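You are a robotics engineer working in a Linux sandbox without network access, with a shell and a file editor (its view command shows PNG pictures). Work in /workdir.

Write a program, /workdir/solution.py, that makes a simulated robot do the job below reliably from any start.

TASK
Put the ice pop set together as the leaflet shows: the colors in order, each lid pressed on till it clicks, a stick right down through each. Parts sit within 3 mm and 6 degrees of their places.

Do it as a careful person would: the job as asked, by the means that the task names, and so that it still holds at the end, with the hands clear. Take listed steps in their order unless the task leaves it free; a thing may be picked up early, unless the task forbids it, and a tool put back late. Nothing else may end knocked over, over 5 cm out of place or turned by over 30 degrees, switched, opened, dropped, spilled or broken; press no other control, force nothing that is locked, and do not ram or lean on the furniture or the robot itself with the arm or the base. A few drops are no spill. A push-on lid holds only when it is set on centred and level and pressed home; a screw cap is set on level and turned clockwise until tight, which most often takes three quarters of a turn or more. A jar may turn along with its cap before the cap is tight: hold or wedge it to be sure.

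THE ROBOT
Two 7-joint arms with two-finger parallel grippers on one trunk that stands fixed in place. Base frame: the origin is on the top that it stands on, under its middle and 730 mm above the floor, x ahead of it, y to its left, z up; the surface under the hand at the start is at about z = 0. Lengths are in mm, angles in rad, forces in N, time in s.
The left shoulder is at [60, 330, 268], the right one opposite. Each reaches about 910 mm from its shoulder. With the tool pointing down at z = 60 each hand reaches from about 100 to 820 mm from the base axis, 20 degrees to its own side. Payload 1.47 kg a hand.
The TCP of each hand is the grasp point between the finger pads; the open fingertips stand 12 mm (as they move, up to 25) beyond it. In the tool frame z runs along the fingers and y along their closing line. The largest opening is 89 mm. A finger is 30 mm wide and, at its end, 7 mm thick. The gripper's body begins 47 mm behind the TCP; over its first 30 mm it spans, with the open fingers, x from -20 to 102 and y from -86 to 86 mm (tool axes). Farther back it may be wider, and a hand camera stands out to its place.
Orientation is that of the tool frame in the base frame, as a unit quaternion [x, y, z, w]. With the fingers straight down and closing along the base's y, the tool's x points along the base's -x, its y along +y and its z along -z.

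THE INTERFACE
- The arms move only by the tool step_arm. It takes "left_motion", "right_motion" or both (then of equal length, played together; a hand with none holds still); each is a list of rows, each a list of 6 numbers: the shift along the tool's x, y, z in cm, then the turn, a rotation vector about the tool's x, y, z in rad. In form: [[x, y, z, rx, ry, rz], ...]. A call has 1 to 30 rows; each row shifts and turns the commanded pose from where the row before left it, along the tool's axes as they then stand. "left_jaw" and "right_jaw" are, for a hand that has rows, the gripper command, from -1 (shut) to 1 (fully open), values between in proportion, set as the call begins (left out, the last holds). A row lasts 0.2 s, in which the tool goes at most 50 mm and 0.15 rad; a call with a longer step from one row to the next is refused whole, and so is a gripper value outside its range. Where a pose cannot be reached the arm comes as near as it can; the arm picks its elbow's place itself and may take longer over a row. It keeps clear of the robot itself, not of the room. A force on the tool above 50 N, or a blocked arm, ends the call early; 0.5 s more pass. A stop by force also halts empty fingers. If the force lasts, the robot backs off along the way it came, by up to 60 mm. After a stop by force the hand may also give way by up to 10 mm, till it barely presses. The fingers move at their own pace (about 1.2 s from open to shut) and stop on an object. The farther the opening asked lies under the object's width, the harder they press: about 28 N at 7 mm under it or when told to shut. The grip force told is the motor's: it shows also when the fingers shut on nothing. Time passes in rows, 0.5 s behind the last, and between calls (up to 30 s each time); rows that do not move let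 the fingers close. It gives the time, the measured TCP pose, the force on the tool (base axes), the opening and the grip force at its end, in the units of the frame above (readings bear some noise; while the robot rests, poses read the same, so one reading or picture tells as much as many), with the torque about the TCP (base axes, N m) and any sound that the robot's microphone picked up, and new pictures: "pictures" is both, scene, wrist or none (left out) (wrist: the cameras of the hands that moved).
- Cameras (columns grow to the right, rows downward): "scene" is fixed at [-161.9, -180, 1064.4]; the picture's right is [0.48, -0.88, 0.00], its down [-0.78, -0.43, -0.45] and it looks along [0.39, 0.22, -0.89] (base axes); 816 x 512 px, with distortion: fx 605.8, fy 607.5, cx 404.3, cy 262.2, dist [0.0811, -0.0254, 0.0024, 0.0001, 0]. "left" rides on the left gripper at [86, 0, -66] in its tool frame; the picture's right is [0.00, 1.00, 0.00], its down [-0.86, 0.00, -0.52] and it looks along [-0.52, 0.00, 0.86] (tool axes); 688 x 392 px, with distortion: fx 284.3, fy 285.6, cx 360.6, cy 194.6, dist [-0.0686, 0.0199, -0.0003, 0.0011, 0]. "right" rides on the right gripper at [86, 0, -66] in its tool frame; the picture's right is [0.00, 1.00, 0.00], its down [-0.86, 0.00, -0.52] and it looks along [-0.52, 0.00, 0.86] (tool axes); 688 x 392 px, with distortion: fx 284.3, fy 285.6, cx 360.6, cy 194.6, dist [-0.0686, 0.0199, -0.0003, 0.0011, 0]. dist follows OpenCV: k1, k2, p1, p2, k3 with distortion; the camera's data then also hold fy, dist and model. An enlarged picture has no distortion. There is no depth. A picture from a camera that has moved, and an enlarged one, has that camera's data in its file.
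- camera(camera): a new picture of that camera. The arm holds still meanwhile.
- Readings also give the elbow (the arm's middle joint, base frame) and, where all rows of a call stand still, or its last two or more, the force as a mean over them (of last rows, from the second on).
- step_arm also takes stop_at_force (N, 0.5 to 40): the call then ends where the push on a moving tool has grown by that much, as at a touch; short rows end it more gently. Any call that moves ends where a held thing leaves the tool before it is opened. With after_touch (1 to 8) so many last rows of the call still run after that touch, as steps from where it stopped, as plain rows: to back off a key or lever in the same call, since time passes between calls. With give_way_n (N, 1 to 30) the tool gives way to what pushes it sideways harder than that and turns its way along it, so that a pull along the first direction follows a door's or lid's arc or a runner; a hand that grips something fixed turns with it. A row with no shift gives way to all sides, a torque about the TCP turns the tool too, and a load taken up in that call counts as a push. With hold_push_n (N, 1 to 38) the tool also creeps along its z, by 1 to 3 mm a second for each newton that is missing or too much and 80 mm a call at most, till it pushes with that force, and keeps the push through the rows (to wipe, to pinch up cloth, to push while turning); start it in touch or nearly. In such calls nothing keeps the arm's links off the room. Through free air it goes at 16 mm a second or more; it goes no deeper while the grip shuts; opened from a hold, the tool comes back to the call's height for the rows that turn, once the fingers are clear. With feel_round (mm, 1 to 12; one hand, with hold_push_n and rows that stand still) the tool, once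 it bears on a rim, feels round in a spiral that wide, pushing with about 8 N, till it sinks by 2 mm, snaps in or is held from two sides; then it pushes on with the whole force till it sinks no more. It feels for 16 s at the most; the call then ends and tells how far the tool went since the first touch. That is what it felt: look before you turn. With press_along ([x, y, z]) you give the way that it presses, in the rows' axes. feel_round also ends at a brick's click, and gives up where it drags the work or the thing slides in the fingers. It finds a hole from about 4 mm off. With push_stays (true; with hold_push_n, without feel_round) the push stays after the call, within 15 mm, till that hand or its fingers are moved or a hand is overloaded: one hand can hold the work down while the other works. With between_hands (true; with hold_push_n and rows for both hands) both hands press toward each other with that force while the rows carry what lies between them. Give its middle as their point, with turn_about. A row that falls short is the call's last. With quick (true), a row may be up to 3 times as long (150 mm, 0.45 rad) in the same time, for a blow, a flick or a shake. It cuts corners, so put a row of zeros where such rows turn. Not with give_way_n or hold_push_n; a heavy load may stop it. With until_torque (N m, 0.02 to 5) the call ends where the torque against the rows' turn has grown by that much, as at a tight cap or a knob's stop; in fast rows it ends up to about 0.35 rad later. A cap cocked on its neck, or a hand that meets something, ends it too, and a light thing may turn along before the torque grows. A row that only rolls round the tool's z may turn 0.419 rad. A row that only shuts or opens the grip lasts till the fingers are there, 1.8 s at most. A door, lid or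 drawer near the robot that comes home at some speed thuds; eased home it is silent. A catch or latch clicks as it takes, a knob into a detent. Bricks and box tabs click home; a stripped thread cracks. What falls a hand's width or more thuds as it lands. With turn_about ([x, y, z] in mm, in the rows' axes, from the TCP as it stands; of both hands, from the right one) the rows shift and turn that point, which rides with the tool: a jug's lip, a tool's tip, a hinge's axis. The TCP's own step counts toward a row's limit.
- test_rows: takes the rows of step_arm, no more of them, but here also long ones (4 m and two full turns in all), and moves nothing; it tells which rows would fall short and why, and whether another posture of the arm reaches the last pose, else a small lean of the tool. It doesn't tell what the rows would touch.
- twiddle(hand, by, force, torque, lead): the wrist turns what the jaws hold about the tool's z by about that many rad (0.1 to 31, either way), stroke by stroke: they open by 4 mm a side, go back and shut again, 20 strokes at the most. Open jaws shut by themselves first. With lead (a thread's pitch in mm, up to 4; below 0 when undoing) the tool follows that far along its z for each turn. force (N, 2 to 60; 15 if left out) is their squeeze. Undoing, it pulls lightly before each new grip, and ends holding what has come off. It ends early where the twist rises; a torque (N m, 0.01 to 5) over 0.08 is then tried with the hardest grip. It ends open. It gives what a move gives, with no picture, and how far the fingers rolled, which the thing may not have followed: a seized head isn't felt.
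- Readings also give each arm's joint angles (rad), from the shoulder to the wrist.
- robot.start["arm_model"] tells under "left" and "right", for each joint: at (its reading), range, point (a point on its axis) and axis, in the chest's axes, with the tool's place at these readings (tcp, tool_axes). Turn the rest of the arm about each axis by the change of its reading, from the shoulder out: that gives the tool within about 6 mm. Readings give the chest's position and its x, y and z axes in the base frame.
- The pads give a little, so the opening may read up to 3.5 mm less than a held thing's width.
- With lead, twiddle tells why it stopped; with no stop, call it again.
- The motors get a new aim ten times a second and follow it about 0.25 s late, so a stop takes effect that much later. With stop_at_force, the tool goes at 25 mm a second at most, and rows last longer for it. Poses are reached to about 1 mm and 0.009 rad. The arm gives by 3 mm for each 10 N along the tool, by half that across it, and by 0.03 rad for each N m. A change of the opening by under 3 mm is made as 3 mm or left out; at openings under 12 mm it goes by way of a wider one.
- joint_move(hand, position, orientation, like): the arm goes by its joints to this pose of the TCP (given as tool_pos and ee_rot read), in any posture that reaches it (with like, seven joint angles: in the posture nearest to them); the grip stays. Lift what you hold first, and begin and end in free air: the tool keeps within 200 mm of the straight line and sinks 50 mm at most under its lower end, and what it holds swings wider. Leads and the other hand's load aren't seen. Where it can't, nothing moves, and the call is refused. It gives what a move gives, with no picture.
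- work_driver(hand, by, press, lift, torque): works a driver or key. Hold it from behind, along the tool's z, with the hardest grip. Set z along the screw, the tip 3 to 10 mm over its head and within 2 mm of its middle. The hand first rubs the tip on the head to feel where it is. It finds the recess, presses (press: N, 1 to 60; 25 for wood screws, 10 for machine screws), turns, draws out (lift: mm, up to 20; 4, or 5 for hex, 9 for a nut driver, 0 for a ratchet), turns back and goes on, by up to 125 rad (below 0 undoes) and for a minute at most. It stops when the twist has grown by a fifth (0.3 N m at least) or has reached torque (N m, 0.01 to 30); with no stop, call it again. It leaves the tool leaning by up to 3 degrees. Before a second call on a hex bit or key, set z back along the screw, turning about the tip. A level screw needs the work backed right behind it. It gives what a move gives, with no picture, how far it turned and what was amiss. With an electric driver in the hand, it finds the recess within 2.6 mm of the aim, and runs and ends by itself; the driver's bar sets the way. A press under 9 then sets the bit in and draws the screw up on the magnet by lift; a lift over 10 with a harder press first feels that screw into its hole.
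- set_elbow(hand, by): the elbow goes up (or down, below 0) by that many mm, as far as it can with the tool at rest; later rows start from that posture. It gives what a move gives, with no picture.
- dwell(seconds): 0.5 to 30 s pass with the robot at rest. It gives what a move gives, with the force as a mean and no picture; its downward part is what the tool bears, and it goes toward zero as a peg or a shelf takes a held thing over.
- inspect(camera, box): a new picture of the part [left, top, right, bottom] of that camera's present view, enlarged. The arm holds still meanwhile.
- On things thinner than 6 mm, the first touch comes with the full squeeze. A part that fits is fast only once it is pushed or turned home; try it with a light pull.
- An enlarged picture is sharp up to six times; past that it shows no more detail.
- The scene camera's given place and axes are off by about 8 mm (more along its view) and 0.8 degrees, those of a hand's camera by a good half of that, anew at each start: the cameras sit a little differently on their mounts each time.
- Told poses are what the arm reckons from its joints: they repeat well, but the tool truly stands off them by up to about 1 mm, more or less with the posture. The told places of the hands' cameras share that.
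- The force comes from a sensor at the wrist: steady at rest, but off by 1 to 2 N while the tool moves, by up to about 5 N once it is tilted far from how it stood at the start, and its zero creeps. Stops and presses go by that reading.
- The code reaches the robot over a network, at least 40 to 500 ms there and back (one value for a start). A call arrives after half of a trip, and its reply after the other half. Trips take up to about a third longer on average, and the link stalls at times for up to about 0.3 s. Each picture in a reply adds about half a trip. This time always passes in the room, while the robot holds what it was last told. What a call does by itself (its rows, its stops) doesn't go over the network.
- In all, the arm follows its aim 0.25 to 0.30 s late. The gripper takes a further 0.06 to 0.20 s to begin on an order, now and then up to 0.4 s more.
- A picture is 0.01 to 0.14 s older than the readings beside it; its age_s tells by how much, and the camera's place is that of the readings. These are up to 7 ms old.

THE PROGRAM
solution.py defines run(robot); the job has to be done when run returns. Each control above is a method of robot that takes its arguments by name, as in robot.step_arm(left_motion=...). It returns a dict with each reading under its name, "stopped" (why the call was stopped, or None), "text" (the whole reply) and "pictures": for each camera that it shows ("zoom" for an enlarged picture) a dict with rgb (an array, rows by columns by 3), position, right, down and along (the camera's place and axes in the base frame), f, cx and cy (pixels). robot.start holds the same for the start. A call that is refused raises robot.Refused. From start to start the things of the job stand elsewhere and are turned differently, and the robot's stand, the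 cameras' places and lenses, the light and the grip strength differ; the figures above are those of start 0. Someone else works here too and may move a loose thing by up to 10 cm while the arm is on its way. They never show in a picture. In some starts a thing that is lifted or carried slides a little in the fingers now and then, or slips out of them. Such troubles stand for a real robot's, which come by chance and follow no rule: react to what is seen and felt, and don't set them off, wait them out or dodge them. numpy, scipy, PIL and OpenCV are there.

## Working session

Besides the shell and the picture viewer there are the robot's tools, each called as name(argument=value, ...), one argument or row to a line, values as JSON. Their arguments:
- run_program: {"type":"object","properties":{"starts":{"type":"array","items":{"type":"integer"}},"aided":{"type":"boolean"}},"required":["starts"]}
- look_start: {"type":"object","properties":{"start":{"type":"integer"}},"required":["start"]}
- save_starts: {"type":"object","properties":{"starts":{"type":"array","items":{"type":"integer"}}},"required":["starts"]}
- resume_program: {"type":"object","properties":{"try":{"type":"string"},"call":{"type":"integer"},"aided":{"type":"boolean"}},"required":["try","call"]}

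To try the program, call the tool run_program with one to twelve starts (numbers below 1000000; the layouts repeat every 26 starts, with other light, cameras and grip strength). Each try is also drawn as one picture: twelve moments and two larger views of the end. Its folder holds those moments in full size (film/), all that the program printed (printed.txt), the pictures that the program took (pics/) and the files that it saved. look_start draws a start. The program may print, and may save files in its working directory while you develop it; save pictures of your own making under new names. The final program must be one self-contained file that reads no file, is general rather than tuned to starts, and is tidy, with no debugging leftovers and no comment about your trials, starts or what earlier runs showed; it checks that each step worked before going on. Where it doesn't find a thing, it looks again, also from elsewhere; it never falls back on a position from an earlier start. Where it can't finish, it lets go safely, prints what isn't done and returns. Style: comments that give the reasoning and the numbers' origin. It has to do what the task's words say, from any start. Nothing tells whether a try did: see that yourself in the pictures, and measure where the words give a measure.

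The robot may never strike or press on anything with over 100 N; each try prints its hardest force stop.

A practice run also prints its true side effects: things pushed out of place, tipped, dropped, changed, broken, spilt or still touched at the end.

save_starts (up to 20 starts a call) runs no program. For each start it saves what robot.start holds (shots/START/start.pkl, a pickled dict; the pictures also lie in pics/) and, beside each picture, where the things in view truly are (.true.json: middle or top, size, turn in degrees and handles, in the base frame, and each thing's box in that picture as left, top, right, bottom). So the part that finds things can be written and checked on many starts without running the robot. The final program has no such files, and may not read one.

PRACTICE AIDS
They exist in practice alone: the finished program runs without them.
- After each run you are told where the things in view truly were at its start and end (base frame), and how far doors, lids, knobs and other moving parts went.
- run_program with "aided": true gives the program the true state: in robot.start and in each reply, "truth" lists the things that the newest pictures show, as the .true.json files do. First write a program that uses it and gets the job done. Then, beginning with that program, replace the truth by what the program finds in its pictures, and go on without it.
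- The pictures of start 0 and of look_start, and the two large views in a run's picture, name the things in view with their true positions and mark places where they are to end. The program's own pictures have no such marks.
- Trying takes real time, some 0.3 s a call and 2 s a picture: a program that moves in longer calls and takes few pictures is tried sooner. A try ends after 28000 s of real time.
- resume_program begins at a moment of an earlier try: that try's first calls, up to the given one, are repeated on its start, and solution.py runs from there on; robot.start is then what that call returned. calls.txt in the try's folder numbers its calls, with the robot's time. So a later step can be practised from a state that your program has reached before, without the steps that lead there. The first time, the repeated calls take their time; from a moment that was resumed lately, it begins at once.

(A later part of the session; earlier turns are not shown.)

run_program(
  starts=[143,144,145,146,147,148,149,150,151,152],
)

```text
start 143: the program ran to its end; ended at 1534 s after 870 calls; force stops 0; side effects: none; picture: runs/068_start143/film.png
truly, at the start (base frame, mm): drip tray middle [200.0, -12.0, 9.0], turned -67.0 degrees; end stand middle [373.0, 216.0, 41.0], turned 168.0 degrees; end stand middle [289.0, 358.0, 41.0], turned -101.0 degrees; rack plate middle [393.0, -39.0, 5.0], turned -80.0 degrees; red pop mold middle [454.0, 282.0, 40.0], turned 3.0 degrees; wooden stick middle [413.0, -238.0, 73.0], turned -83.0 degrees; orange pop mold middle [25.0, 93.0, 40.0], turned 169.0 degrees; wooden stick middle [417.0, -274.0, 73.0], turned -83.0 degrees; yellow pop mold middle [319.0, 443.0, 40.0], turned 115.0 degrees; wooden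 stick middle [421.0, -310.0, 73.0], turned -83.0 degrees; green pop mold middle [155.0, 398.0, 40.0], turned 141.0 degrees; wooden stick middle [425.0, -345.0, 73.0], turned -83.0 degrees; purple pop mold middle [246.0, 197.0, 40.0], turned 74.0 degrees; wooden stick middle [429.0, -381.0, 73.0], turned -83.0 degrees; red mold lid middle [328.0, -257.0, 12.0], turned -120.0 degrees; yellow mold lid middle [218.0, -320.0, 12.0], turned -93.0 degrees
truly, at the end (base frame, mm): drip tray middle [200.0, -12.0, 9.0], turned -67.0 degrees; end stand middle [145.0, 115.0, 45.0], turned -67.0 degrees; rack plate middle [200.0, -12.0, 77.0], turned -67.0 degrees; red pop mold middle [159.0, 80.0, 60.0], turned -65.0 degrees; wooden stick middle [238.0, -103.0, 92.0], turned -50.0 degrees; orange pop mold middle [180.0, 34.0, 60.0], turned -139.0 degrees; wooden stick middle [218.0, -57.0, 92.0], turned -37.0 degrees; yellow pop mold middle [200.0, -13.0, 60.0], turned -134.0 degrees; wooden stick middle [200.0, -12.0, 92.0], turned -35.0 degrees; green pop mold middle [218.0, -58.0, 60.0], turned 29.0 degrees; wooden stick middle [181.0, 34.0, 92.0], turned -36.0 degrees; purple pop mold middle [239.0, -103.0, 60.0], turned 114.0 degrees; wooden stick middle [160.0, 79.0, 92.0], turned -37.0 degrees; red mold lid middle [159.0, 80.0, 103.0], turned -69.0 degrees; orange mold lid middle [180.0, 34.0, 103.0], turned -23.0 degrees; yellow mold lid middle [200.0, -13.0, 103.0], turned -163.0 degrees
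Recovering: the yellow mold is not where it was.

start 144: the program ran to its end; ended at 1303 s after 878 calls; force stops 0; side effects: none; picture: runs/068_start144/film.png
truly, at the start (base frame, mm): drip tray middle [303.0, 174.0, 9.0], turned 97.0 degrees; end stand middle [316.0, 400.0, 41.0], turned -141.0 degrees; end stand middle [97.0, 444.0, 41.0], turned 177.0 degrees; rack plate middle [445.0, 130.0, 5.0], turned -96.0 degrees; red pop mold middle [240.0, 544.0, 40.0], turned 123.0 degrees; wooden stick middle [449.0, -71.0, 73.0], turned -99.0 degrees; orange pop mold middle [97.0, 563.0, 40.0], turned 152.0 degrees; wooden stick middle [443.0, -106.0, 73.0], turned -99.0 degrees; yellow pop mold middle [511.0, 418.0, 40.0], turned 121.0 degrees; wooden stick middle [437.0, -142.0, 73.0], turned -99.0 degrees; green pop mold middle [395.0, 586.0, 40.0], turned -123.0 degrees; wooden stick middle [432.0, -177.0, 73.0], turned -99.0 degrees; purple pop mold middle [433.0, 508.0, 40.0], turned -136.0 degrees; wooden stick middle [426.0, -213.0, 73.0], turned -99.0 degrees; red mold lid middle [342.0, -118.0, 12.0], turned -93.0 degrees; yellow mold lid middle [219.0, -214.0, 12.0], turned 119.0 degrees
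truly, at the end (base frame, mm): drip tray middle [304.0, 174.0, 9.0], turned 96.0 degrees; end stand middle [319.0, 37.0, 45.0], turned -84.0 degrees; end stand middle [289.0, 312.0, 45.0], turned 96.0 degrees; rack plate middle [304.0, 175.0, 77.0], turned -83.0 degrees; red pop mold middle [314.0, 74.0, 60.0], turned 17.0 degrees; wooden stick middle [292.0, 274.0, 92.0], turned -68.0 degrees; orange pop mold middle [309.0, 124.0, 60.0], turned 22.0 degrees; wooden stick middle [296.0, 224.0, 92.0], turned -98.0 degrees; yellow pop mold middle [303.0, 174.0, 60.0], turned 44.0 degrees; wooden stick middle [303.0, 174.0, 92.0], turned -99.0 degrees; green pop mold middle [297.0, 224.0, 60.0], turned 171.0 degrees; wooden stick middle [309.0, 123.0, 92.0], turned -99.0 degrees; purple pop mold middle [292.0, 274.0, 60.0], turned 171.0 degrees; wooden stick middle [314.0, 73.0, 92.0], turned -100.0 degrees; red mold lid middle [314.0, 74.0, 103.0], turned -61.0 degrees; orange mold lid middle [309.0, 124.0, 103.0], turned -88.0 degrees
Recovering: the stand slipped out of the hand.

start 145: the program ran to its end; ended at 1462 s after 807 calls; force stops 0; side effects: none; picture: runs/068_start145/film.png
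truly, at the start (base frame, mm): drip tray middle [293.0, 56.0, 9.0], turned -84.0 degrees; end stand middle [500.0, 355.0, 41.0], turned 26.0 degrees; rack plate middle [434.0, 108.0, 5.0], turned 86.0 degrees; red pop mold middle [161.0, 226.0, 40.0], turned -175.0 degrees; wooden stick middle [466.0, -106.0, 73.0], turned -106.0 degrees; orange pop mold middle [91.0, 456.0, 40.0], turned -168.0 degrees; wooden stick middle [456.0, -141.0, 73.0], turned -106.0 degrees; yellow pop mold middle [369.0, 339.0, 40.0], turned 84.0 degrees; wooden stick middle [446.0, -175.0, 73.0], turned -106.0 degrees; green pop mold middle [296.0, 271.0, 40.0], turned 89.0 degrees; wooden stick middle [436.0, -210.0, 73.0], turned -106.0 degrees; purple pop mold middle [385.0, 469.0, 40.0], turned 156.0 degrees; wooden stick middle [426.0, -244.0, 73.0], turned -106.0 degrees; red mold lid middle [305.0, -221.0, 12.0], turned -68.0 degrees; yellow mold lid middle [329.0, -314.0, 12.0], turned -95.0 degrees; leaflet middle [628.0, 47.0, 133.0], turned -92.0 degrees
truly, at the end (base frame, mm): drip tray middle [294.0, 56.0, 9.0], turned -84.0 degrees; end stand middle [308.0, -81.0, 45.0], turned -84.0 degrees; end stand middle [280.0, 194.0, 45.0], turned -84.0 degrees; rack plate middle [295.0, 56.0, 77.0], turned 96.0 degrees; red pop mold middle [285.0, 156.0, 60.0], turned -154.0 degrees; wooden stick middle [304.0, -43.0, 92.0], turned -116.0 degrees; orange pop mold middle [289.0, 106.0, 60.0], turned 28.0 degrees; wooden stick middle [298.0, 6.0, 92.0], turned -116.0 degrees; yellow pop mold middle [294.0, 56.0, 60.0], turned 15.0 degrees; wooden stick middle [294.0, 56.0, 92.0], turned -116.0 degrees; green pop mold middle [298.0, 6.0, 60.0], turned 111.0 degrees; wooden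 stick middle [289.0, 105.0, 92.0], turned -116.0 degrees; purple pop mold middle [305.0, -44.0, 60.0], turned 43.0 degrees; wooden stick middle [284.0, 155.0, 92.0], turned -116.0 degrees; red mold lid middle [285.0, 156.0, 103.0], turned -61.0 degrees; orange mold lid middle [289.0, 106.0, 103.0], turned -145.0 degrees

start 146: the program ran to its end; ended at 1476 s after 922 calls; force stops 0; side effects: none; picture: runs/068_start146/film.png
truly, at the start (base frame, mm): drip tray middle [297.0, 119.0, 9.0], turned -101.0 degrees; end stand middle [346.0, 355.0, 41.0], turned -44.0 degrees; end stand middle [553.0, 415.0, 41.0], turned -17.0 degrees; rack plate middle [420.0, 160.0, 5.0], turned -90.0 degrees; red pop mold middle [244.0, 465.0, 40.0], turned 102.0 degrees; wooden stick middle [381.0, -95.0, 73.0], turned -91.0 degrees; orange pop mold middle [169.0, 242.0, 40.0], turned -170.0 degrees; wooden stick middle [380.0, -131.0, 73.0], turned -91.0 degrees; yellow pop mold middle [176.0, 585.0, 40.0], turned -122.0 degrees; wooden stick middle [380.0, -167.0, 73.0], turned -91.0 degrees; green pop mold middle [494.0, 142.0, 40.0], turned -99.0 degrees; wooden stick middle [380.0, -203.0, 73.0], turned -91.0 degrees; purple pop mold middle [433.0, 417.0, 40.0], turned -27.0 degrees; wooden stick middle [379.0, -239.0, 73.0], turned -91.0 degrees; red mold lid middle [281.0, -98.0, 12.0], turned -111.0 degrees; orange mold lid middle [68.0, -232.0, 12.0], turned -154.0 degrees
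truly, at the end (base frame, mm): drip tray middle [297.0, 119.0, 9.0], turned -101.0 degrees; end stand middle [270.0, -17.0, 45.0], turned 79.0 degrees; end stand middle [323.0, 255.0, 45.0], turned -101.0 degrees; rack plate middle [296.0, 118.0, 77.0], turned -101.0 degrees; red pop mold middle [315.0, 217.0, 60.0], turned 61.0 degrees; wooden stick middle [278.0, 21.0, 92.0], turned -86.0 degrees; orange pop mold middle [306.0, 168.0, 60.0], turned 133.0 degrees; wooden stick middle [287.0, 71.0, 92.0], turned -41.0 degrees; yellow pop mold middle [296.0, 119.0, 60.0], turned 121.0 degrees; wooden stick middle [295.0, 119.0, 92.0], turned -41.0 degrees; green pop mold middle [287.0, 70.0, 60.0], turned -111.0 degrees; wooden stick middle [306.0, 168.0, 92.0], turned -27.0 degrees; purple pop mold middle [278.0, 21.0, 60.0], turned -81.0 degrees; wooden stick middle [314.0, 217.0, 92.0], turned -116.0 degrees; red mold lid middle [315.0, 217.0, 103.0], turned -79.0 degrees; orange mold lid middle [306.0, 168.0, 103.0], turned -169.0 degrees
Recovering: the stand slipped out of the hand.
Recovering: the rack plate is not where it was.

start 147: the program ran to its end; ended at 1956 s after 844 calls; force stops 1, the hardest at 50 N; side effects: pop stand1 on the floor; picture: runs/068_start147/film.png
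truly, at the start (base frame, mm): drip tray middle [303.0, -24.0, 9.0], turned -86.0 degrees; end stand middle [472.0, 229.0, 41.0], turned -130.0 degrees; rack plate middle [464.0, -19.0, 5.0], turned -85.0 degrees; red pop mold middle [344.0, 420.0, 40.0], turned -61.0 degrees; wooden stick middle [492.0, -218.0, 73.0], turned -112.0 degrees; orange pop mold middle [186.0, -18.0, 40.0], turned -51.0 degrees; wooden stick middle [478.0, -251.0, 73.0], turned -112.0 degrees; yellow pop mold middle [269.0, 192.0, 40.0], turned 109.0 degrees; wooden stick middle [465.0, -285.0, 73.0], turned -112.0 degrees; green pop mold middle [258.0, 342.0, 40.0], turned 104.0 degrees; wooden stick middle [451.0, -318.0, 73.0], turned -112.0 degrees; purple pop mold middle [165.0, 179.0, 40.0], turned 78.0 degrees; wooden stick middle [438.0, -351.0, 73.0], turned -112.0 degrees; red mold lid middle [303.0, -309.0, 12.0], turned -86.0 degrees; orange mold lid middle [152.0, -446.0, 12.0], turned 144.0 degrees; yellow mold lid middle [200.0, -287.0, 12.0], turned -81.0 degrees
truly, at the end (base frame, mm): drip tray middle [289.0, 71.0, 51.0], turned -85.0 degrees; end stand middle [472.0, 229.0, 41.0], turned -130.0 degrees; rack plate middle [464.0, -19.0, 5.0], turned -85.0 degrees; red pop mold middle [344.0, 420.0, 40.0], turned -61.0 degrees; wooden stick middle [492.0, -218.0, 73.0], turned -112.0 degrees; orange pop mold middle [186.0, -18.0, 40.0], turned -51.0 degrees; wooden stick middle [478.0, -251.0, 73.0], turned -112.0 degrees; yellow pop mold middle [267.0, 222.0, 42.0], turned 111.0 degrees; wooden stick middle [465.0, -285.0, 73.0], turned -112.0 degrees; green pop mold middle [258.0, 342.0, 40.0], turned 104.0 degrees; wooden stick middle [451.0, -318.0, 73.0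], turned -112.0 degrees; purple pop mold middle [165.0, 179.0, 40.0], turned 78.0 degrees; wooden stick middle [438.0, -351.0, 73.0], turned -112.0 degrees; red mold lid middle [303.0, -309.0, 12.0], turned -86.0 degrees; orange mold lid middle [152.0, -446.0, 12.0], turned 144.0 degrees; yellow mold lid middle [200.0, -287.0, 12.0], turned -81.0 degrees
Recovering: the left arm was stopped: stopped in row 5 (left hand): the force on the tool passed its limit at 50 N (the readings are from after the stop); the commanded pose is now the measured one.
Recovering: the right hand no longer reaches the place of the stand.
Recovering: the stand slipped out of the hand.
Recovering: the stand is not where it was.
Recovering: the stand is not where it was.
Recovering: the stand is not where it was.
Recovering: the stand is not where it was.
Recovering: the stand is not where it was.
Recovering: the stand is not where it was.
Recovering: the stand is not where it was.
Recovering: the stand is not where it was.
Recovering: the stand is not where it was.
Traceback (most recent call last):
  File "solution.py", line 2608, in run
    w.assemble(); w.withdraw()
    ~~~~~~~~~~^^
  File "solution.py", line 2457, in assemble
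    raise Trouble(f"the {part.name} would not go into its place")
<run_path>.Trouble: the stand would not go into its place

start 148: the program ran to its end; ended at 1232 s after 875 calls; force stops 0; side effects: none; picture: runs/068_start148/film.png
truly, at the start (base frame, mm): drip tray middle [382.0, -154.0, 9.0], turned -46.0 degrees; end stand middle [45.0, -151.0, 41.0], turned -47.0 degrees; rack plate middle [460.0, -84.0, 5.0], turned -43.0 degrees; red pop mold middle [197.0, 62.0, 40.0], turned -26.0 degrees; wooden stick middle [616.0, -258.0, 73.0], turned -51.0 degrees; orange pop mold middle [198.0, -150.0, 40.0], turned 26.0 degrees; wooden stick middle [639.0, -286.0, 73.0], turned -51.0 degrees; yellow pop mold middle [137.0, 174.0, 40.0], turned -92.0 degrees; wooden stick middle [661.0, -314.0, 73.0], turned -51.0 degrees; green pop mold middle [299.0, 180.0, 40.0], turned 128.0 degrees; wooden stick middle [684.0, -343.0, 73.0], turned -51.0 degrees; purple pop mold middle [113.0, -195.0, 40.0], turned -147.0 degrees; wooden stick middle [706.0, -371.0, 73.0], turned -51.0 degrees; red mold lid middle [561.0, -343.0, 12.0], turned -75.0 degrees; orange mold lid middle [547.0, -561.0, 12.0], turned -16.0 degrees; yellow mold lid middle [414.0, -505.0, 12.0], turned -175.0 degrees
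truly, at the end (base frame, mm): drip tray middle [382.0, -154.0, 9.0], turned -46.0 degrees; end stand middle [477.0, -254.0, 45.0], turned 134.0 degrees; end stand middle [287.0, -54.0, 45.0], turned 134.0 degrees; rack plate middle [381.0, -154.0, 77.0], turned -47.0 degrees; red pop mold middle [313.0, -82.0, 60.0], turned -67.0 degrees; wooden stick middle [451.0, -226.0, 92.0], turned -10.0 degrees; orange pop mold middle [347.0, -119.0, 60.0], turned 58.0 degrees; wooden stick middle [415.0, -191.0, 92.0], turned -63.0 degrees; yellow pop mold middle [381.0, -155.0, 60.0], turned -87.0 degrees; wooden stick middle [381.0, -155.0, 92.0], turned -31.0 degrees; green pop mold middle [416.0, -191.0, 60.0], turned 80.0 degrees; wooden stick middle [347.0, -119.0, 92.0], turned -46.0 degrees; purple pop mold middle [451.0, -226.0, 60.0], turned 94.0 degrees; wooden stick middle [313.0, -82.0, 92.0], turned 14.0 degrees; red mold lid middle [313.0, -82.0, 103.0], turned -74.0 degrees; orange mold lid middle [347.0, -119.0, 103.0], turned 63.0 degrees
Recovering: the right hand cannot get down to the stand.

start 149: the program ran to its end; ended at 1360 s after 917 calls; force stops 0; side effects: none; picture: runs/068_start149/film.png
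truly, at the start (base frame, mm): drip tray middle [313.0, -119.0, 9.0], turned -92.0 degrees; end stand middle [449.0, 87.0, 41.0], turned 45.0 degrees; end stand middle [502.0, -147.0, 41.0], turned -7.0 degrees; rack plate middle [434.0, -123.0, 5.0], turned -87.0 degrees; red pop mold middle [224.0, 125.0, 40.0], turned 109.0 degrees; wooden stick middle [509.0, -329.0, 73.0], turned -88.0 degrees; orange pop mold middle [432.0, 248.0, 40.0], turned 96.0 degrees; wooden stick middle [510.0, -365.0, 73.0], turned -88.0 degrees; yellow pop mold middle [301.0, 348.0, 40.0], turned -179.0 degrees; wooden stick middle [512.0, -401.0, 73.0], turned -88.0 degrees; wooden stick middle [513.0, -437.0, 73.0], turned -88.0 degrees; purple pop mold middle [150.0, 211.0, 40.0], turned 168.0 degrees; wooden stick middle [514.0, -473.0, 73.0], turned -88.0 degrees; red mold lid middle [410.0, -404.0, 12.0], turned -67.0 degrees; orange mold lid middle [208.0, -561.0, 12.0], turned -130.0 degrees; yellow mold lid middle [167.0, -465.0, 12.0], turned -114.0 degrees
truly, at the end (base frame, mm): drip tray middle [314.0, -120.0, 9.0], turned -92.0 degrees; end stand middle [319.0, 18.0, 45.0], turned 88.0 degrees; end stand middle [308.0, -257.0, 45.0], turned 88.0 degrees; rack plate middle [313.0, -120.0, 77.0], turned -92.0 degrees; red pop mold middle [317.0, -20.0, 60.0], turned 73.0 degrees; wooden stick middle [308.0, -219.0, 92.0], turned -76.0 degrees; orange pop mold middle [315.0, -70.0, 60.0], turned 14.0 degrees; wooden stick middle [311.0, -169.0, 92.0], turned -59.0 degrees; yellow pop mold middle [313.0, -119.0, 60.0], turned 97.0 degrees; wooden stick middle [313.0, -120.0, 92.0], turned -71.0 degrees; green pop mold middle [311.0, -169.0, 60.0], turned -14.0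 degrees; wooden stick middle [315.0, -70.0, 92.0], turned -61.0 degrees; purple pop mold middle [309.0, -219.0, 60.0], turned -74.0 degrees; wooden stick middle [318.0, -20.0, 92.0], turned -63.0 degrees; red mold lid middle [317.0, -20.0, 103.0], turned 79.0 degrees; orange mold lid middle [315.0, -70.0, 103.0], turned -29.0 degrees
Recovering: the purple lid slipped out of the hand.

start 150: the program ran to its end; ended at 1796 s after 945 calls; force stops 0; side effects: none; picture: runs/068_start150/film.png
truly, at the start (base frame, mm): drip tray middle [284.0, -53.0, 9.0], turned -101.0 degrees; end stand middle [177.0, -92.0, 41.0], turned -2.0 degrees; end stand middle [135.0, 466.0, 41.0], turned -152.0 degrees; rack plate middle [412.0, -54.0, 5.0], turned 90.0 degrees; red pop mold middle [454.0, 213.0, 40.0], turned -8.0 degrees; wooden stick middle [436.0, -259.0, 73.0], turned -89.0 degrees; orange pop mold middle [92.0, 213.0, 40.0], turned -55.0 degrees; wooden stick middle [436.0, -295.0, 73.0], turned -89.0 degrees; yellow pop mold middle [216.0, 260.0, 40.0], turned 42.0 degrees; wooden stick middle [436.0, -331.0, 73.0], turned -89.0 degrees; green pop mold middle [97.0, 122.0, 40.0], turned 55.0 degrees; wooden stick middle [437.0, -367.0, 73.0], turned -89.0 degrees; purple pop mold middle [590.0, 250.0, 40.0], turned 142.0 degrees; wooden stick middle [437.0, -403.0, 73.0], turned -89.0 degrees; red mold lid middle [244.0, -277.0, 12.0], turned -122.0 degrees; yellow mold lid middle [309.0, -358.0, 12.0], turned -109.0 degrees
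truly, at the end (base frame, mm): drip tray middle [283.0, -54.0, 9.0], turned -101.0 degrees; end stand middle [257.0, -189.0, 45.0], turned 79.0 degrees; end stand middle [310.0, 81.0, 45.0], turned 79.0 degrees; rack plate middle [284.0, -55.0, 77.0], turned 79.0 degrees; red pop mold middle [303.0, 44.0, 60.0], turned -70.0 degrees; wooden stick middle [264.0, -152.0, 92.0], turned -59.0 degrees; orange pop mold middle [293.0, -5.0, 60.0], turned 167.0 degrees; wooden stick middle [273.0, -103.0, 92.0], turned -87.0 degrees; yellow pop mold middle [282.0, -54.0, 60.0], turned -176.0 degrees; wooden stick middle [282.0, -54.0, 92.0], turned -86.0 degrees; green pop mold middle [273.0, -103.0, 60.0], turned -21.0 degrees; wooden stick middle [293.0, -5.0, 92.0], turned -85.0 degrees; purple pop mold middle [264.0, -152.0, 60.0], turned 63.0 degrees; wooden stick middle [303.0, 43.0, 92.0], turned -86.0 degrees; red mold lid middle [303.0, 44.0, 103.0], turned -127.0 degrees; orange mold lid middle [293.0, -5.0, 103.0], turned -24.0 degrees
Recovering: the orange mold is not where it was.
Recovering: the yellow mold is not where it was.

start 151: the program ran to its end; ended at 1434 s after 860 calls; force stops 0; side effects: none; picture: runs/068_start151/film.png
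truly, at the start (base frame, mm): drip tray middle [288.0, -162.0, 9.0], turned -95.0 degrees; end stand middle [90.0, 224.0, 41.0], turned 99.0 degrees; end stand middle [347.0, 244.0, 41.0], turned 96.0 degrees; rack plate middle [420.0, -74.0, 5.0], turned -82.0 degrees; red pop mold middle [56.0, -117.0, 40.0], turned -117.0 degrees; wooden stick middle [403.0, -375.0, 73.0], turned -78.0 degrees; orange pop mold middle [261.0, 152.0, 40.0], turned -129.0 degrees; wooden stick middle [410.0, -410.0, 73.0], turned -78.0 degrees; yellow pop mold middle [233.0, 340.0, 40.0], turned -88.0 degrees; wooden stick middle [418.0, -445.0, 73.0], turned -78.0 degrees; green pop mold middle [360.0, 181.0, 40.0], turned 64.0 degrees; wooden stick middle [425.0, -480.0, 73.0], turned -78.0 degrees; purple pop mold middle [494.0, 138.0, 40.0], turned -49.0 degrees; wooden stick middle [433.0, -515.0, 73.0], turned -78.0 degrees; red mold lid middle [309.0, -451.0, 12.0], turned -89.0 degrees; orange mold lid middle [181.0, -663.0, 12.0], turned 163.0 degrees
truly, at the end (base frame, mm): drip tray middle [288.0, -162.0, 9.0], turned -95.0 degrees; end stand middle [276.0, -299.0, 45.0], turned -95.0 degrees; end stand middle [300.0, -24.0, 45.0], turned 85.0 degrees; rack plate middle [288.0, -162.0, 77.0], turned -95.0 degrees; red pop mold middle [296.0, -62.0, 60.0], turned -92.0 degrees; wooden stick middle [279.0, -262.0, 92.0], turned -65.0 degrees; orange pop mold middle [292.0, -111.0, 60.0], turned -106.0 degrees; wooden stick middle [283.0, -212.0, 92.0], turned -85.0 degrees; yellow pop mold middle [287.0, -162.0, 60.0], turned 39.0 degrees; wooden stick middle [287.0, -162.0, 92.0], turned -63.0 degrees; green pop mold middle [283.0, -211.0, 60.0], turned -8.0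 degrees; wooden stick middle [292.0, -112.0, 92.0], turned -66.0 degrees; purple pop mold middle [279.0, -262.0, 60.0], turned -101.0 degrees; wooden stick middle [296.0, -63.0, 92.0], turned -66.0 degrees; red mold lid middle [296.0, -62.0, 103.0], turned 41.0 degrees; orange mold lid middle [292.0, -111.0, 103.0], turned -82.0 degrees

start 152: the program ran to its end; ended at 1471 s after 875 calls; force stops 0; side effects: none; picture: runs/068_start152/film.png
truly, at the start (base frame, mm): drip tray middle [191.0, 148.0, 9.0], turned 98.0 degrees; end stand middle [255.0, 446.0, 41.0], turned -171.0 degrees; end stand middle [173.0, 387.0, 41.0], turned -83.0 degrees; rack plate middle [403.0, 172.0, 5.0], turned -89.0 degrees; red pop mold middle [263.0, 531.0, 40.0], turned 92.0 degrees; wooden stick middle [444.0, -45.0, 73.0], turned -90.0 degrees; orange pop mold middle [388.0, 624.0, 40.0], turned 104.0 degrees; wooden stick middle [444.0, -81.0, 73.0], turned -90.0 degrees; yellow pop mold middle [70.0, 535.0, 40.0], turned 81.0 degrees; wooden stick middle [444.0, -117.0, 73.0], turned -90.0 degrees; green pop mold middle [439.0, 471.0, 40.0], turned -59.0 degrees; wooden stick middle [444.0, -153.0, 73.0], turned -90.0 degrees; purple pop mold middle [325.0, 311.0, 40.0], turned 144.0 degrees; wooden stick middle [443.0, -189.0, 73.0], turned -90.0 degrees; red mold lid middle [286.0, -89.0, 12.0], turned -123.0 degrees; yellow mold lid middle [272.0, -201.0, 12.0], turned -161.0 degrees
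truly, at the end (base frame, mm): drip tray middle [191.0, 147.0, 9.0], turned 98.0 degrees; end stand middle [172.0, 283.0, 45.0], turned -82.0 degrees; end stand middle [210.0, 10.0, 45.0], turned -82.0 degrees; rack plate middle [190.0, 146.0, 77.0], turned 98.0 degrees; red pop mold middle [204.0, 48.0, 60.0], turned -36.0 degrees; wooden stick middle [176.0, 246.0, 92.0], turned -81.0 degrees; orange pop mold middle [198.0, 97.0, 60.0], turned 11.0 degrees; wooden stick middle [183.0, 196.0, 92.0], turned -173.0 degrees; yellow pop mold middle [191.0, 147.0, 60.0], turned -73.0 degrees; wooden stick middle [191.0, 146.0, 92.0], turned -111.0 degrees; green pop mold middle [183.0, 196.0, 60.0], turned -82.0 degrees; wooden stick middle [197.0, 98.0, 92.0], turned -67.0 degrees; purple pop mold middle [177.0, 246.0, 60.0], turned 108.0 degrees; wooden stick middle [204.0, 48.0, 92.0], turned -67.0 degrees; red mold lid middle [204.0, 48.0, 103.0], turned -130.0 degrees; orange mold lid middle [198.0, 97.0, 103.0], turned -4.0 degrees
Recovering: the purple lid is not where it was.
```

View /workdir/runs/068_start147/film.png

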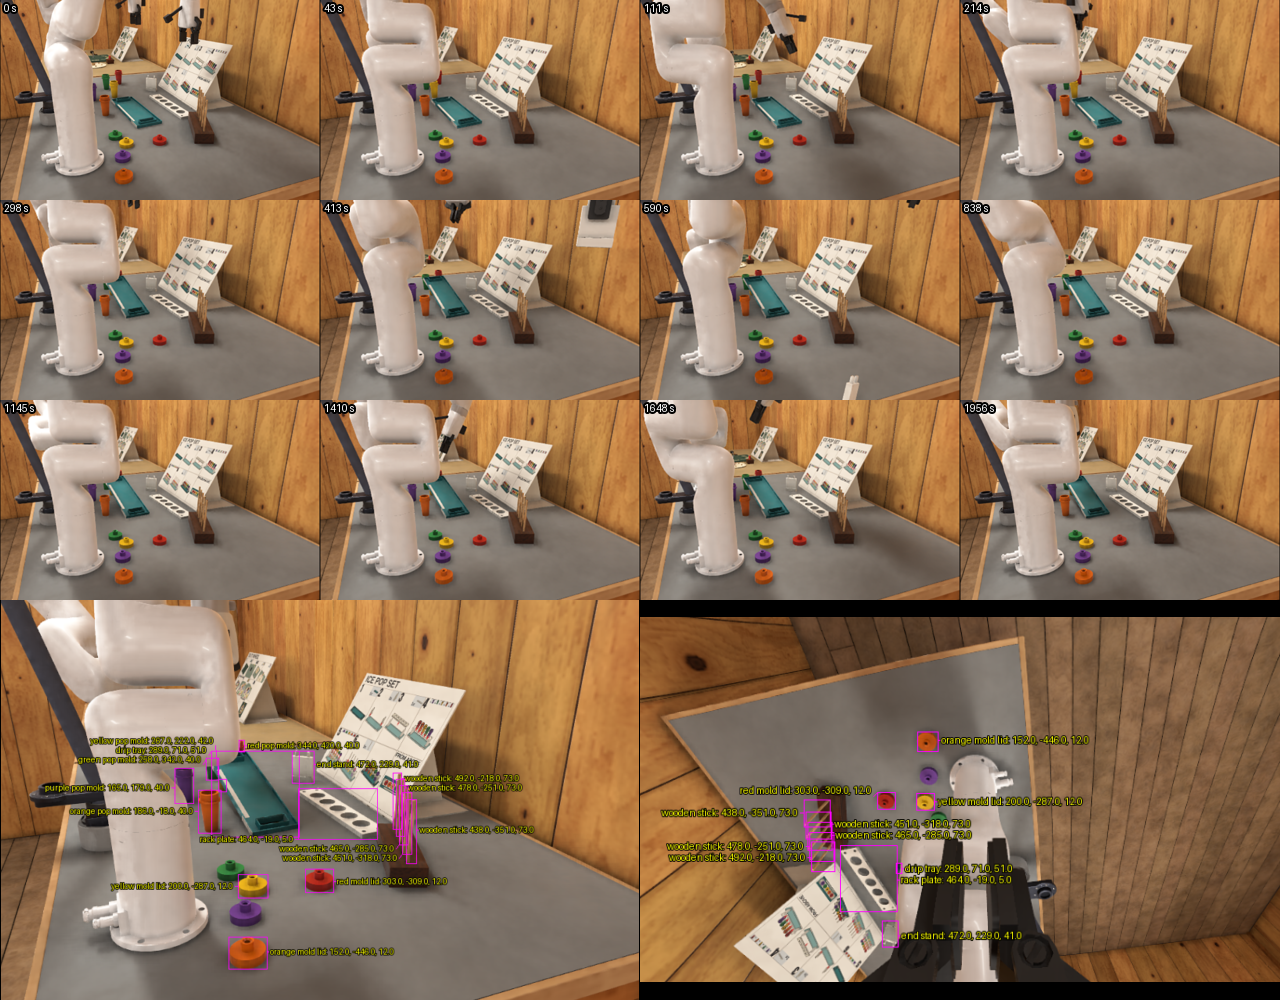

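```bash
cd /workdir; python tmp/sm.py 068 | grep -v "NUDGE" | cut -c1-330; n=$(grep -n "^PLAN" runs/068_start147/log.txt | head -1 | cut -d: -f1); grep "^identify" runs/068_start147/log.txt | sed -n 14,34p | cut -c1-100;  sed -n "$n,+45p" runs/068_start147/log.txt | cut -c1-260
```

```text
068_start143:  cal:plate 4 0.99 cal:plate 4 0.98 survey#65 a>15 a< rP> rM< oM>-15 yM< [#247 yellow mold missing] yM< gM<-30 pM> rL< oL> yL<-23~ yL< gL>-30~ gL< pL> i> i> i> i> i>
  SEEN right [-0.26, -0.22] [1.15, 0.66] [0.26, 0.65] [-0.09, 1.28] [-0.06, 1.91] [4.0, 2.82, 3.73, 3.82, 3.87]
  SEEN right [0.1, -0.46] [0.18, 0.8] [0.81, 0.35] [-0.45, -0.7] [1.4, 1.44] [4.0, 3.88, 4.0, 3.68, 3.96]
  SEEN right [-0.11, -0.49] [-0.01, 0.69] [0.71, 0.22] [-0.52, -0.88] [-0.7, -0.63] [4.0, 3.87, 4.0, 3.75, 3.51]
   t 1502.1 cpu 135
068_start144:  cal:plate 4 0.98 cal:plate 4 0.99 survey#78 a< [#91 stand DROP] a<45~ a> a<-30~ a<-30 rP> rM< oM<-15 yM< gM< pM< rL< oL< yL< gL> pL> i> i> i> i> i<
  SEEN left [-0.01, -2.71] [-0.25, -3.27] [1.72, -2.91] [2.29, -1.07] [1.82, -1.1] [4.0, 3.99, 3.96, 4.0, 4.0]
  SEEN left [-0.38, -0.06] [-0.11, -0.03] [0.34, 0.09] [0.8, 0.87] [0.46, -0.01] [3.98, 3.78, 3.85, 4.0, 3.98]
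  low: id orange mold 0.40/0.37; id orange mold 0.45/0.38; #138 stand 0.41; #142 stand 0.44
   t 1275.0 cpu 141
068_start145:  cal:plate 4 1.00 cal:plate 4 1.00 survey#63 a< a< rP> rM<-30 oM<-30 yM< gM> pM< rL< oL>-30~ oL< yL< gL< pL>-30~ pL< i> i> i> i> i<
  SEEN left [0.91, 1.74] [0.41, 2.21] [-0.27, 1.35] [1.69, -0.76] [0.53, 1.42] [4.0, 3.0, 3.91, 4.0, 3.95]
  SEEN left [0.11, 0.93] [0.58, 0.44] [0.2, 0.62] [0.57, -0.9] [0.59, 0.95] [4.0, 2.73, 3.93, 3.9, 3.91]
  low: id stand 0.47/0.43; #504 purple lid 0.54; #504 purple lid 0.52; #504 purple lid 0.52
   t 1426.4 cpu 121
068_start146:  cal:plate 4 0.95 cal:plate 4 0.98 survey#71 a< a< [#111 stand DROP] a<45~! a>15 rP> [#223 rack plate missing] rP> rM<-15 oM<-23 yM< gM< pM< rL> oL>-30~ oL> yL< gL> pL< i> i< i< i< i<
  SEEN left [-0.06, -0.59] [0.13, 0.47] [0.38, -0.32] [1.29, -0.57] [1.84, -1.02] [4.0, 4.0, 4.0, 4.0, 3.98]
  SEEN left [-0.17, -0.61] [0.08, 0.45] [0.34, -0.32] [0.14, -1.44] [0.15, -1.66] [4.0, 4.0, 4.0, 4.0, 3.95]
  SEEN left [-0.29, -0.61] [-0.16, 0.46] [0.11, -0.26] [-0.02, -0.25] [-0.31, 0.67] [4.0, 4.0, 3.93, 4.0, 3.56]
  low: id rack plate 0.39/0.97
   t 1446.0 cpu 162
068_start147:  cal:plate 4 1.00 cal:plate 4 1.00 survey#70 a<30! [#98 stand misfit] [#111 left arm was stopped: stopped in row 5 (left hand): force on tool pass] a> [#180 tray missing] [#194 right hand no longer reaches place of stand] a>30 [#249 tray missing] [#278 tray missing] [#281 stand DROP] a>30 [#356 stand missing] a<-30
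  END #844 <run_path>.Trouble: the stand would not go into its place
  low: id stand 0.43/0.49; #92 stand 0.47; #102 tray 0.28; #173 tray 0.26; #177 tray 0.35; #243 tray 0.35; #246 tray 0.28; #272 tray 0.32; #275 tray 0.28; id stand 0.47/0.40; #350 stand 0.44; #350 stand 0.43; #353 stand 0.50; #353 stand 0.49
   t 1955.5 cpu 653
068_start148:  cal:plate 4 0.99 cal:plate 4 0.98 survey#62 a>-30~? [#73 right hand cannot get down to stand] a>-15 a<-15~ a< rP> rM> oM< yM>-15 gM> pM>-30 rL> oL> yL> gL> pL> i> i> i> i> i>
  SEEN right [-1.36, 0.77] [-1.07, 2.03] [-1.75, 0.28] [0.27, 2.21] [-0.19, 0.67] [4.0, 3.94, 4.0, 3.84, 3.85]
  SEEN right [-0.89, 1.0] [-2.81, 1.37] [0.04, -0.46] [-0.3, -0.48] [-1.57, -0.37] [4.0, 4.0, 4.0, 3.67, 3.47]
  SEEN right [0.11, -0.16] [-1.72, 1.7] [0.08, -0.63] [-0.24, -0.74] [0.13, 0.6] [4.0, 3.93, 4.0, 3.69, 3.95]
  SEEN right [0.2, -0.16] [-0.02, -0.29] [0.11, -0.62] [-0.2, -0.72] [0.14, 0.6] [4.0, 3.83, 4.0, 3.63, 3.92]
  low: id stand 0.42/0.67
   t 1200.6 cpu 128
068_start149:  cal:plate 4 0.96 cal:plate 4 0.95 survey#78 a> a< rP> [#169 rack plate misfit] rM> oM< yM<-15 gM< pM<-30 rL> oL> yL>-30~ yL> gL>-30~ gL< pL> [#571 purple lid DROP] pL>65~ pL> i> i> i> i> i>
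  SEEN right [0.8, 2.54] [0.93, 1.92] [1.08, 0.05] [2.71, -0.88] [1.33, 1.16] [4.0, 4.0, 4.0, 4.0, 4.0]
  SEEN right [0.56, 0.31] [0.28, 0.58] [1.06, -0.78] [0.44, -1.64] [-0.34, -0.61] [3.96, 3.9, 3.95, 3.85, 3.63]
  SEEN right [0.12, -0.2] [0.01, 0.2] [-0.43, 0.22] [-0.14, -0.55] [-0.63, -0.8] [3.84, 3.84, 3.7, 3.69, 3.75]
  low: id stand 0.46/0.38; #438 yellow lid 0.44; #438 yellow lid 0.49; #533 green lid 0.47; #533 green lid 0.46
   t 1331.3 cpu 148
068_start150:  cal:plate 4 0.98 cal:plate 4 0.97 survey#77 a<-23 a< rP> rM< oM<-23 [#207 orange mold missing] yM>-23 [#257 yellow mold missing] oM<37~ oM> yM<37~ yM> gM> pM< rL< oL>-30~ oL< yL> gL>-30~ gL> pL> i> i> i> i> [#827 stick misfit] i>
  SEEN right [0.16, 1.11] [-0.11, 0.36] [1.66, 2.31] [1.33, 2.25] [2.32, 2.27] [4.0, 3.92, 4.0, 4.0, 3.9]
  SEEN right [0.13, 1.14] [-0.14, 0.55] [0.24, -0.42] [0.02, 0.03] [0.62, 0.47] [4.0, 3.92, 3.83, 3.78, 3.85]
   t 1761.2 cpu 150
068_start151:  cal:plate 4 0.99 cal:plate 4 0.97 survey#81 a> a<-30 rP< rM< oM> yM>-23 gM< pM< rL> [#356 red lid misfit] oL> [#410 orange lid misfit] yL>-23~ yL> gL>-30~ gL< pL> i> i> i> [#701 stick misfit] i> i>
  SEEN right [-0.32, 1.44] [-0.69, 0.59] [-0.03, 2.76] [1.14, 1.72] [0.14, 2.1] [4.0, 4.0, 3.88, 3.89, 4.0]
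  SEEN right [-0.19, 0.51] [-0.97, 0.08] [0.12, -0.52] [0.08, -0.18] [0.36, 0.55] [4.0, 4.0, 4.0, 3.88, 3.89]
  low: id rack plate 0.49/0.17; id stand 0.37/0.73
   t 1402.0 cpu 133
068_start152:  cal:plate 4 0.92 cal:plate 4 0.96 survey#70 a<-23 a<-30 rP> rM< oM< yM<-23 gM<-23 pM<-30 rL< oL<-30~ oL> yL< gL>-15!?!?!?!?!? pL<-15 [#534 purple lid missing] pL<-30 i< i< i> i>-15 i<-15
  SEEN left [-1.52, 0.58] [-2.05, 0.99] [-1.47, -0.01] [-1.65, 1.69] [-2.3, 1.3] [4.0, 4.0, 3.97, 3.9, 4.0]
  SEEN left [-0.31, 0.28] [-0.57, 0.02] [-0.18, 0.36] [-0.76, 1.4] [0.16, 1.4] [4.0, 3.58, 3.93, 3.94, 4.0]
  SEEN left [-0.4, 0.36] [-0.59, 0.14] [-0.19, 0.46] [0.02, 1.07] [-0.28, 0.38] [4.0, 3.67, 3.83, 4.0, 4.0]
   t 1442.3 cpu 149
identify purple lid 0.75 0.41 [173.1, -363.7, 0.0, -0.0, 0.0, 0.0]
identify stand 0.76 0.45 [471.9, 229.8, 0.0, 50.1, -0.0, -0.0]
identify leaflet 0.70 0.56 [543.3, 88.3, 0.1, 0.4, 30.0, -0.0]
identify tray 0.74 0.80 [302.0, -24.7, 0.0, -85.2, -0.0, 0.0]
identify stick block 0.79 0.57 [465.7, -285.2, 0.0, 68.3, 0.0, -0.0]
identify rack plate 0.75 0.81 [463.9, -19.1, -0.0, 94.6, -0.0, -0.0]
identify red mold 0.76 0.79 [343.8, 420.1, 0.0, -0.0, 0.0, 0.0]
identify orange mold 0.66 0.70 [186.0, -19.9, -0.0, -0.0, 0.0, -0.0]
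identify yellow mold 0.74 0.66 [267.9, 191.5, -0.0, -0.0, 0.0, 0.0]
identify green mold 0.74 0.61 [256.4, 341.8, -0.0, 0.0, 0.0, 0.0]
identify purple mold 0.67 0.59 [163.9, 178.8, -0.0, -0.0, 0.0, 0.0]
identify red lid 0.82 0.76 [303.5, -310.0, 0.0, -0.0, -0.0, 0.0]
identify orange lid 0.84 0.66 [151.8, -447.3, -0.0, 0.0, -0.0, 0.0]
identify yellow lid 0.83 0.68 [200.4, -288.3, 0.0, 0.0, -0.0, 0.0]
identify green lid 0.74 0.65 [179.9, -225.6, 0.0, -0.0, -0.0, 0.0]
identify purple lid 0.84 0.67 [170.8, -359.2, 0.0, 0.0, -0.0, 0.0]
identify stand 0.85 0.76 [472.8, 229.6, -0.0, 49.4, -0.0, 0.0]
identify stand 0.43 0.49 [147.7, 404.5, -0.0, 73.7, 0.0, 0.0]
identify stand 0.80 0.75 [113.9, 83.6, 0.0, 44.2, 0.0, -0.0]
identify stand 0.74 0.71 [115.0, 84.1, 0.0, 44.4, 0.0, -0.0]
identify tray 0.68 0.39 [294.8, 76.3, 0.0, -87.3, -0.0, -0.0]
PLAN stand left tilt 30 width 12 cost 57.60  [150.2, 403.7, 71.1, 163.7, -30.0, -180.0] [293.0, 113.1, 75.1, -175.2, -30.0, -180.0]
   #71 t=190.8 step_ l [406.3, 529.9, 374.7] F [-0.3, -0.3, 0.5] gap 28.1 q [-0.76, -0.19, -0.06, 1.89, 0.5, 1.61, -1.89] {'left_jaw': -0.36936936936936937}  
vantage [-50.0, 0.0, 0.0] 0.78 26.98
   #72 t=197.2 joint l [197.9, 389.9, 146.5] F [0.2, 0.7, 0.2] gap 28.1 q [-0.14, -0.64, 0.04, 2.84, -0.18, 1.43, 2.81]   
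   #74 inspect left [237, 101, 483, 240]
measure stand share 0.94 pose [148.3, 405.8, -0.1, 74.9, -0.0, 0.0] change [1.4, -0.2, -0.1, 1.2, -0.0, 0.0]
      fit picture 1
   #75 t=200.1 joint l [150.4, 404.8, 146.6] F [0.6, 0.7, 0.2] gap 28.1 q [-0.2, -0.87, -0.0, 2.96, -0.23, 1.53, 2.74]   
test_rows every row is in reach
   #77 t=202.0 step_ l [151.1, 405.7, 117.8] F [0.4, 1.0, 0.1] gap 28.1 q [-0.21, -0.8, -0.01, 3.01, -0.24, 1.41, 2.76]   
   #78 inspect left [212, 176, 507, 344]
measure stand share 0.89 pose [148.1, 406.0, -0.1, 75.0, -0.0, 0.0] change [0.1, 0.2, -0.1, 0.1, -0.0, 0.0]
      fit picture 2
measure stand share 0.88 pose [148.1, 406.0, -0.1, 75.0, -0.0, 0.0] change [0.1, 0.2, -0.1, 0.1, -0.0, 0.0]
      fit picture 3
   #79 t=205.5 step_ l [150.4, 404.9, 70.5] F [0.3, 0.9, 0.2] gap 28.1 q [-0.24, -0.62, -0.0, 3.08, -0.26, 1.17, 2.8] {'stop_at_force': 5.0}  
   #80 t=207.3 step_ l [150.3, 404.8, 70.3] F [0.4, 1.0, 0.1] gap 12.1 q [-0.24, -0.62, -0.0, 3.08, -0.26, 1.17, 2.81] {'left_jaw': -1.0}  
   #81 t=209.9 step_ l [150.2, 405.1, 170.6] F [0.1, 0.7, -0.3] gap 12.1 q [-0.21, -0.9, 0.01, 2.9, -0.22, 1.62, 2.72]   
vantage [0.0, 70.0, 0.0] 0.75 15.73
   #82 REFUSED joint_move {'hand': 'left', 'position': [298.95, 43.3, 171.08], 'like': [0.67, 0.04, 0.0, 2.17, 0.36, 1.35, -2.55], 'orientation': [-0.04, 0.97, -0.01, -0.26]} it found no way there; nothing moved
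test_rows every row is in reach
   #84 t=213.5 joint l [326.5, 286.7, 333.3] F [-0.4, 0.4, -0.2] gap 12.1 q [0.17, -0.72, -0.0, 2.35, -0.0, 1.51, 0.82]   
   #85 t=215.3 joint l [401.5, 222.8, 276.7] F [-0.7, 0.5, 0.1] gap 12.1 q [0.3, -0.41, 0.0, 2.3, -0.0, 1.25, 0.08]   
   #86 t=219.2 joint l [299.1, 42.9, 170.7] F [0.0, 0.5, 0.1] gap 12.1 q [0.64, 0.04, 0.02, 2.17, 0.36, 1.34, -2.55]   
   #88 inspect left [302, 159, 557, 304]
measure tray share 0.86 pose [303.4, -24.0, -0.0, -85.2, -0.0, 0.0] change [-0.5, 1.5, -0.0, -0.0, 0.0, -0.0]
      fit picture 4
measure tray share 0.86 pose [303.5, -24.1, 0.0, -85.2, -0.0, 0.0] change [-0.5, 1.5, 0.0, -0.0, 0.0, -0.0]
      fit picture 5
vantage [-50.0, -70.0, 0.0] 0.88 15.73
   #89 t=222.1 joint l [299.1, 43.0, 231.1] F [0.3, 0.6, 0.2] gap 12.1 q [0.63, -0.02, 0.02, 2.07, 0.35, 1.5, -2.5]   
   #90 t=224.2 joint l [337.5, 185.9, 171.7] F [0.0, 0.7, -0.4] gap 12.1 q [0.46, -0.06, -0.13, 2.27, 0.2, 1.42, -2.81]   
   #92 inspect left [164, 167, 557, 390]
measure stand share 0.47 pose [333.8, 185.2, 89.3, 94.6, 0.4, 0.6] change [-0.6, 0.1, -11.8, 0.2, 0.6, -0.5]
      fit picture 6
measure stand share 0.75 pose [326.9, 184.8, 95.8, 94.8, -0.4, -0.5] change [-8.5, -0.4, -5.3, 0.5, -0.6, 0.3]
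      fit picture 7
measure stand share 0.66 pose [327.0, 185.5, 102.9, 94.6, -0.6, -0.7] change [-8.5, 0.1, 1.8, 0.2, -0.7, 0.5]
      fit picture 8
   #93 t=228.0 joint l [303.4, 115.6, 175.2] F [0.2, 0.5, 0.2] gap 12.1 q [0.55, -0.07, -0.03, 2.28, 0.3, 1.39, -2.67]   
test_rows every row is in reach
   #95 t=230.2 step_ l [302.4, 115.2, 107.9] F [0.2, 0.9, 0.3] gap 12.1 q [0.55, 0.05, -0.02, 2.36, 0.33, 1.21, -2.72]   
   #96 t=231.9 step_ l [302.9, 115.3, 95.8] F [0.1, 0.8, -1.4] gap 12.1 q [0.55, 0.08, -0.02, 2.36, 0.33, 1.17, -2.74] {'stop_at_force': 5.0} stopped in row 5 (left hand): the force on the tool changed by as much as w 
   #97 t=233.3 step_ l [303.0, 114.9, 95.0] F [-0.7, 1.1, 1.0] gap 12.1 q [0.55, 0.08, -0.02, 2.36, 0.33, 1.17, -2.74] {'stop_at_force': 5.0} stopped in row 3 (left hand): the force on the tool changed by as much as w 
touch stand off [0.07, -0.06, 15.51]
   #98 t=235.4 step_ l [302.8, 115.0, 100.8] F [0.3, 0.8, -1.5] gap 12.1 q [0.54, 0.07, -0.02, 2.36, 0.33, 1.19, -2.73]   
```

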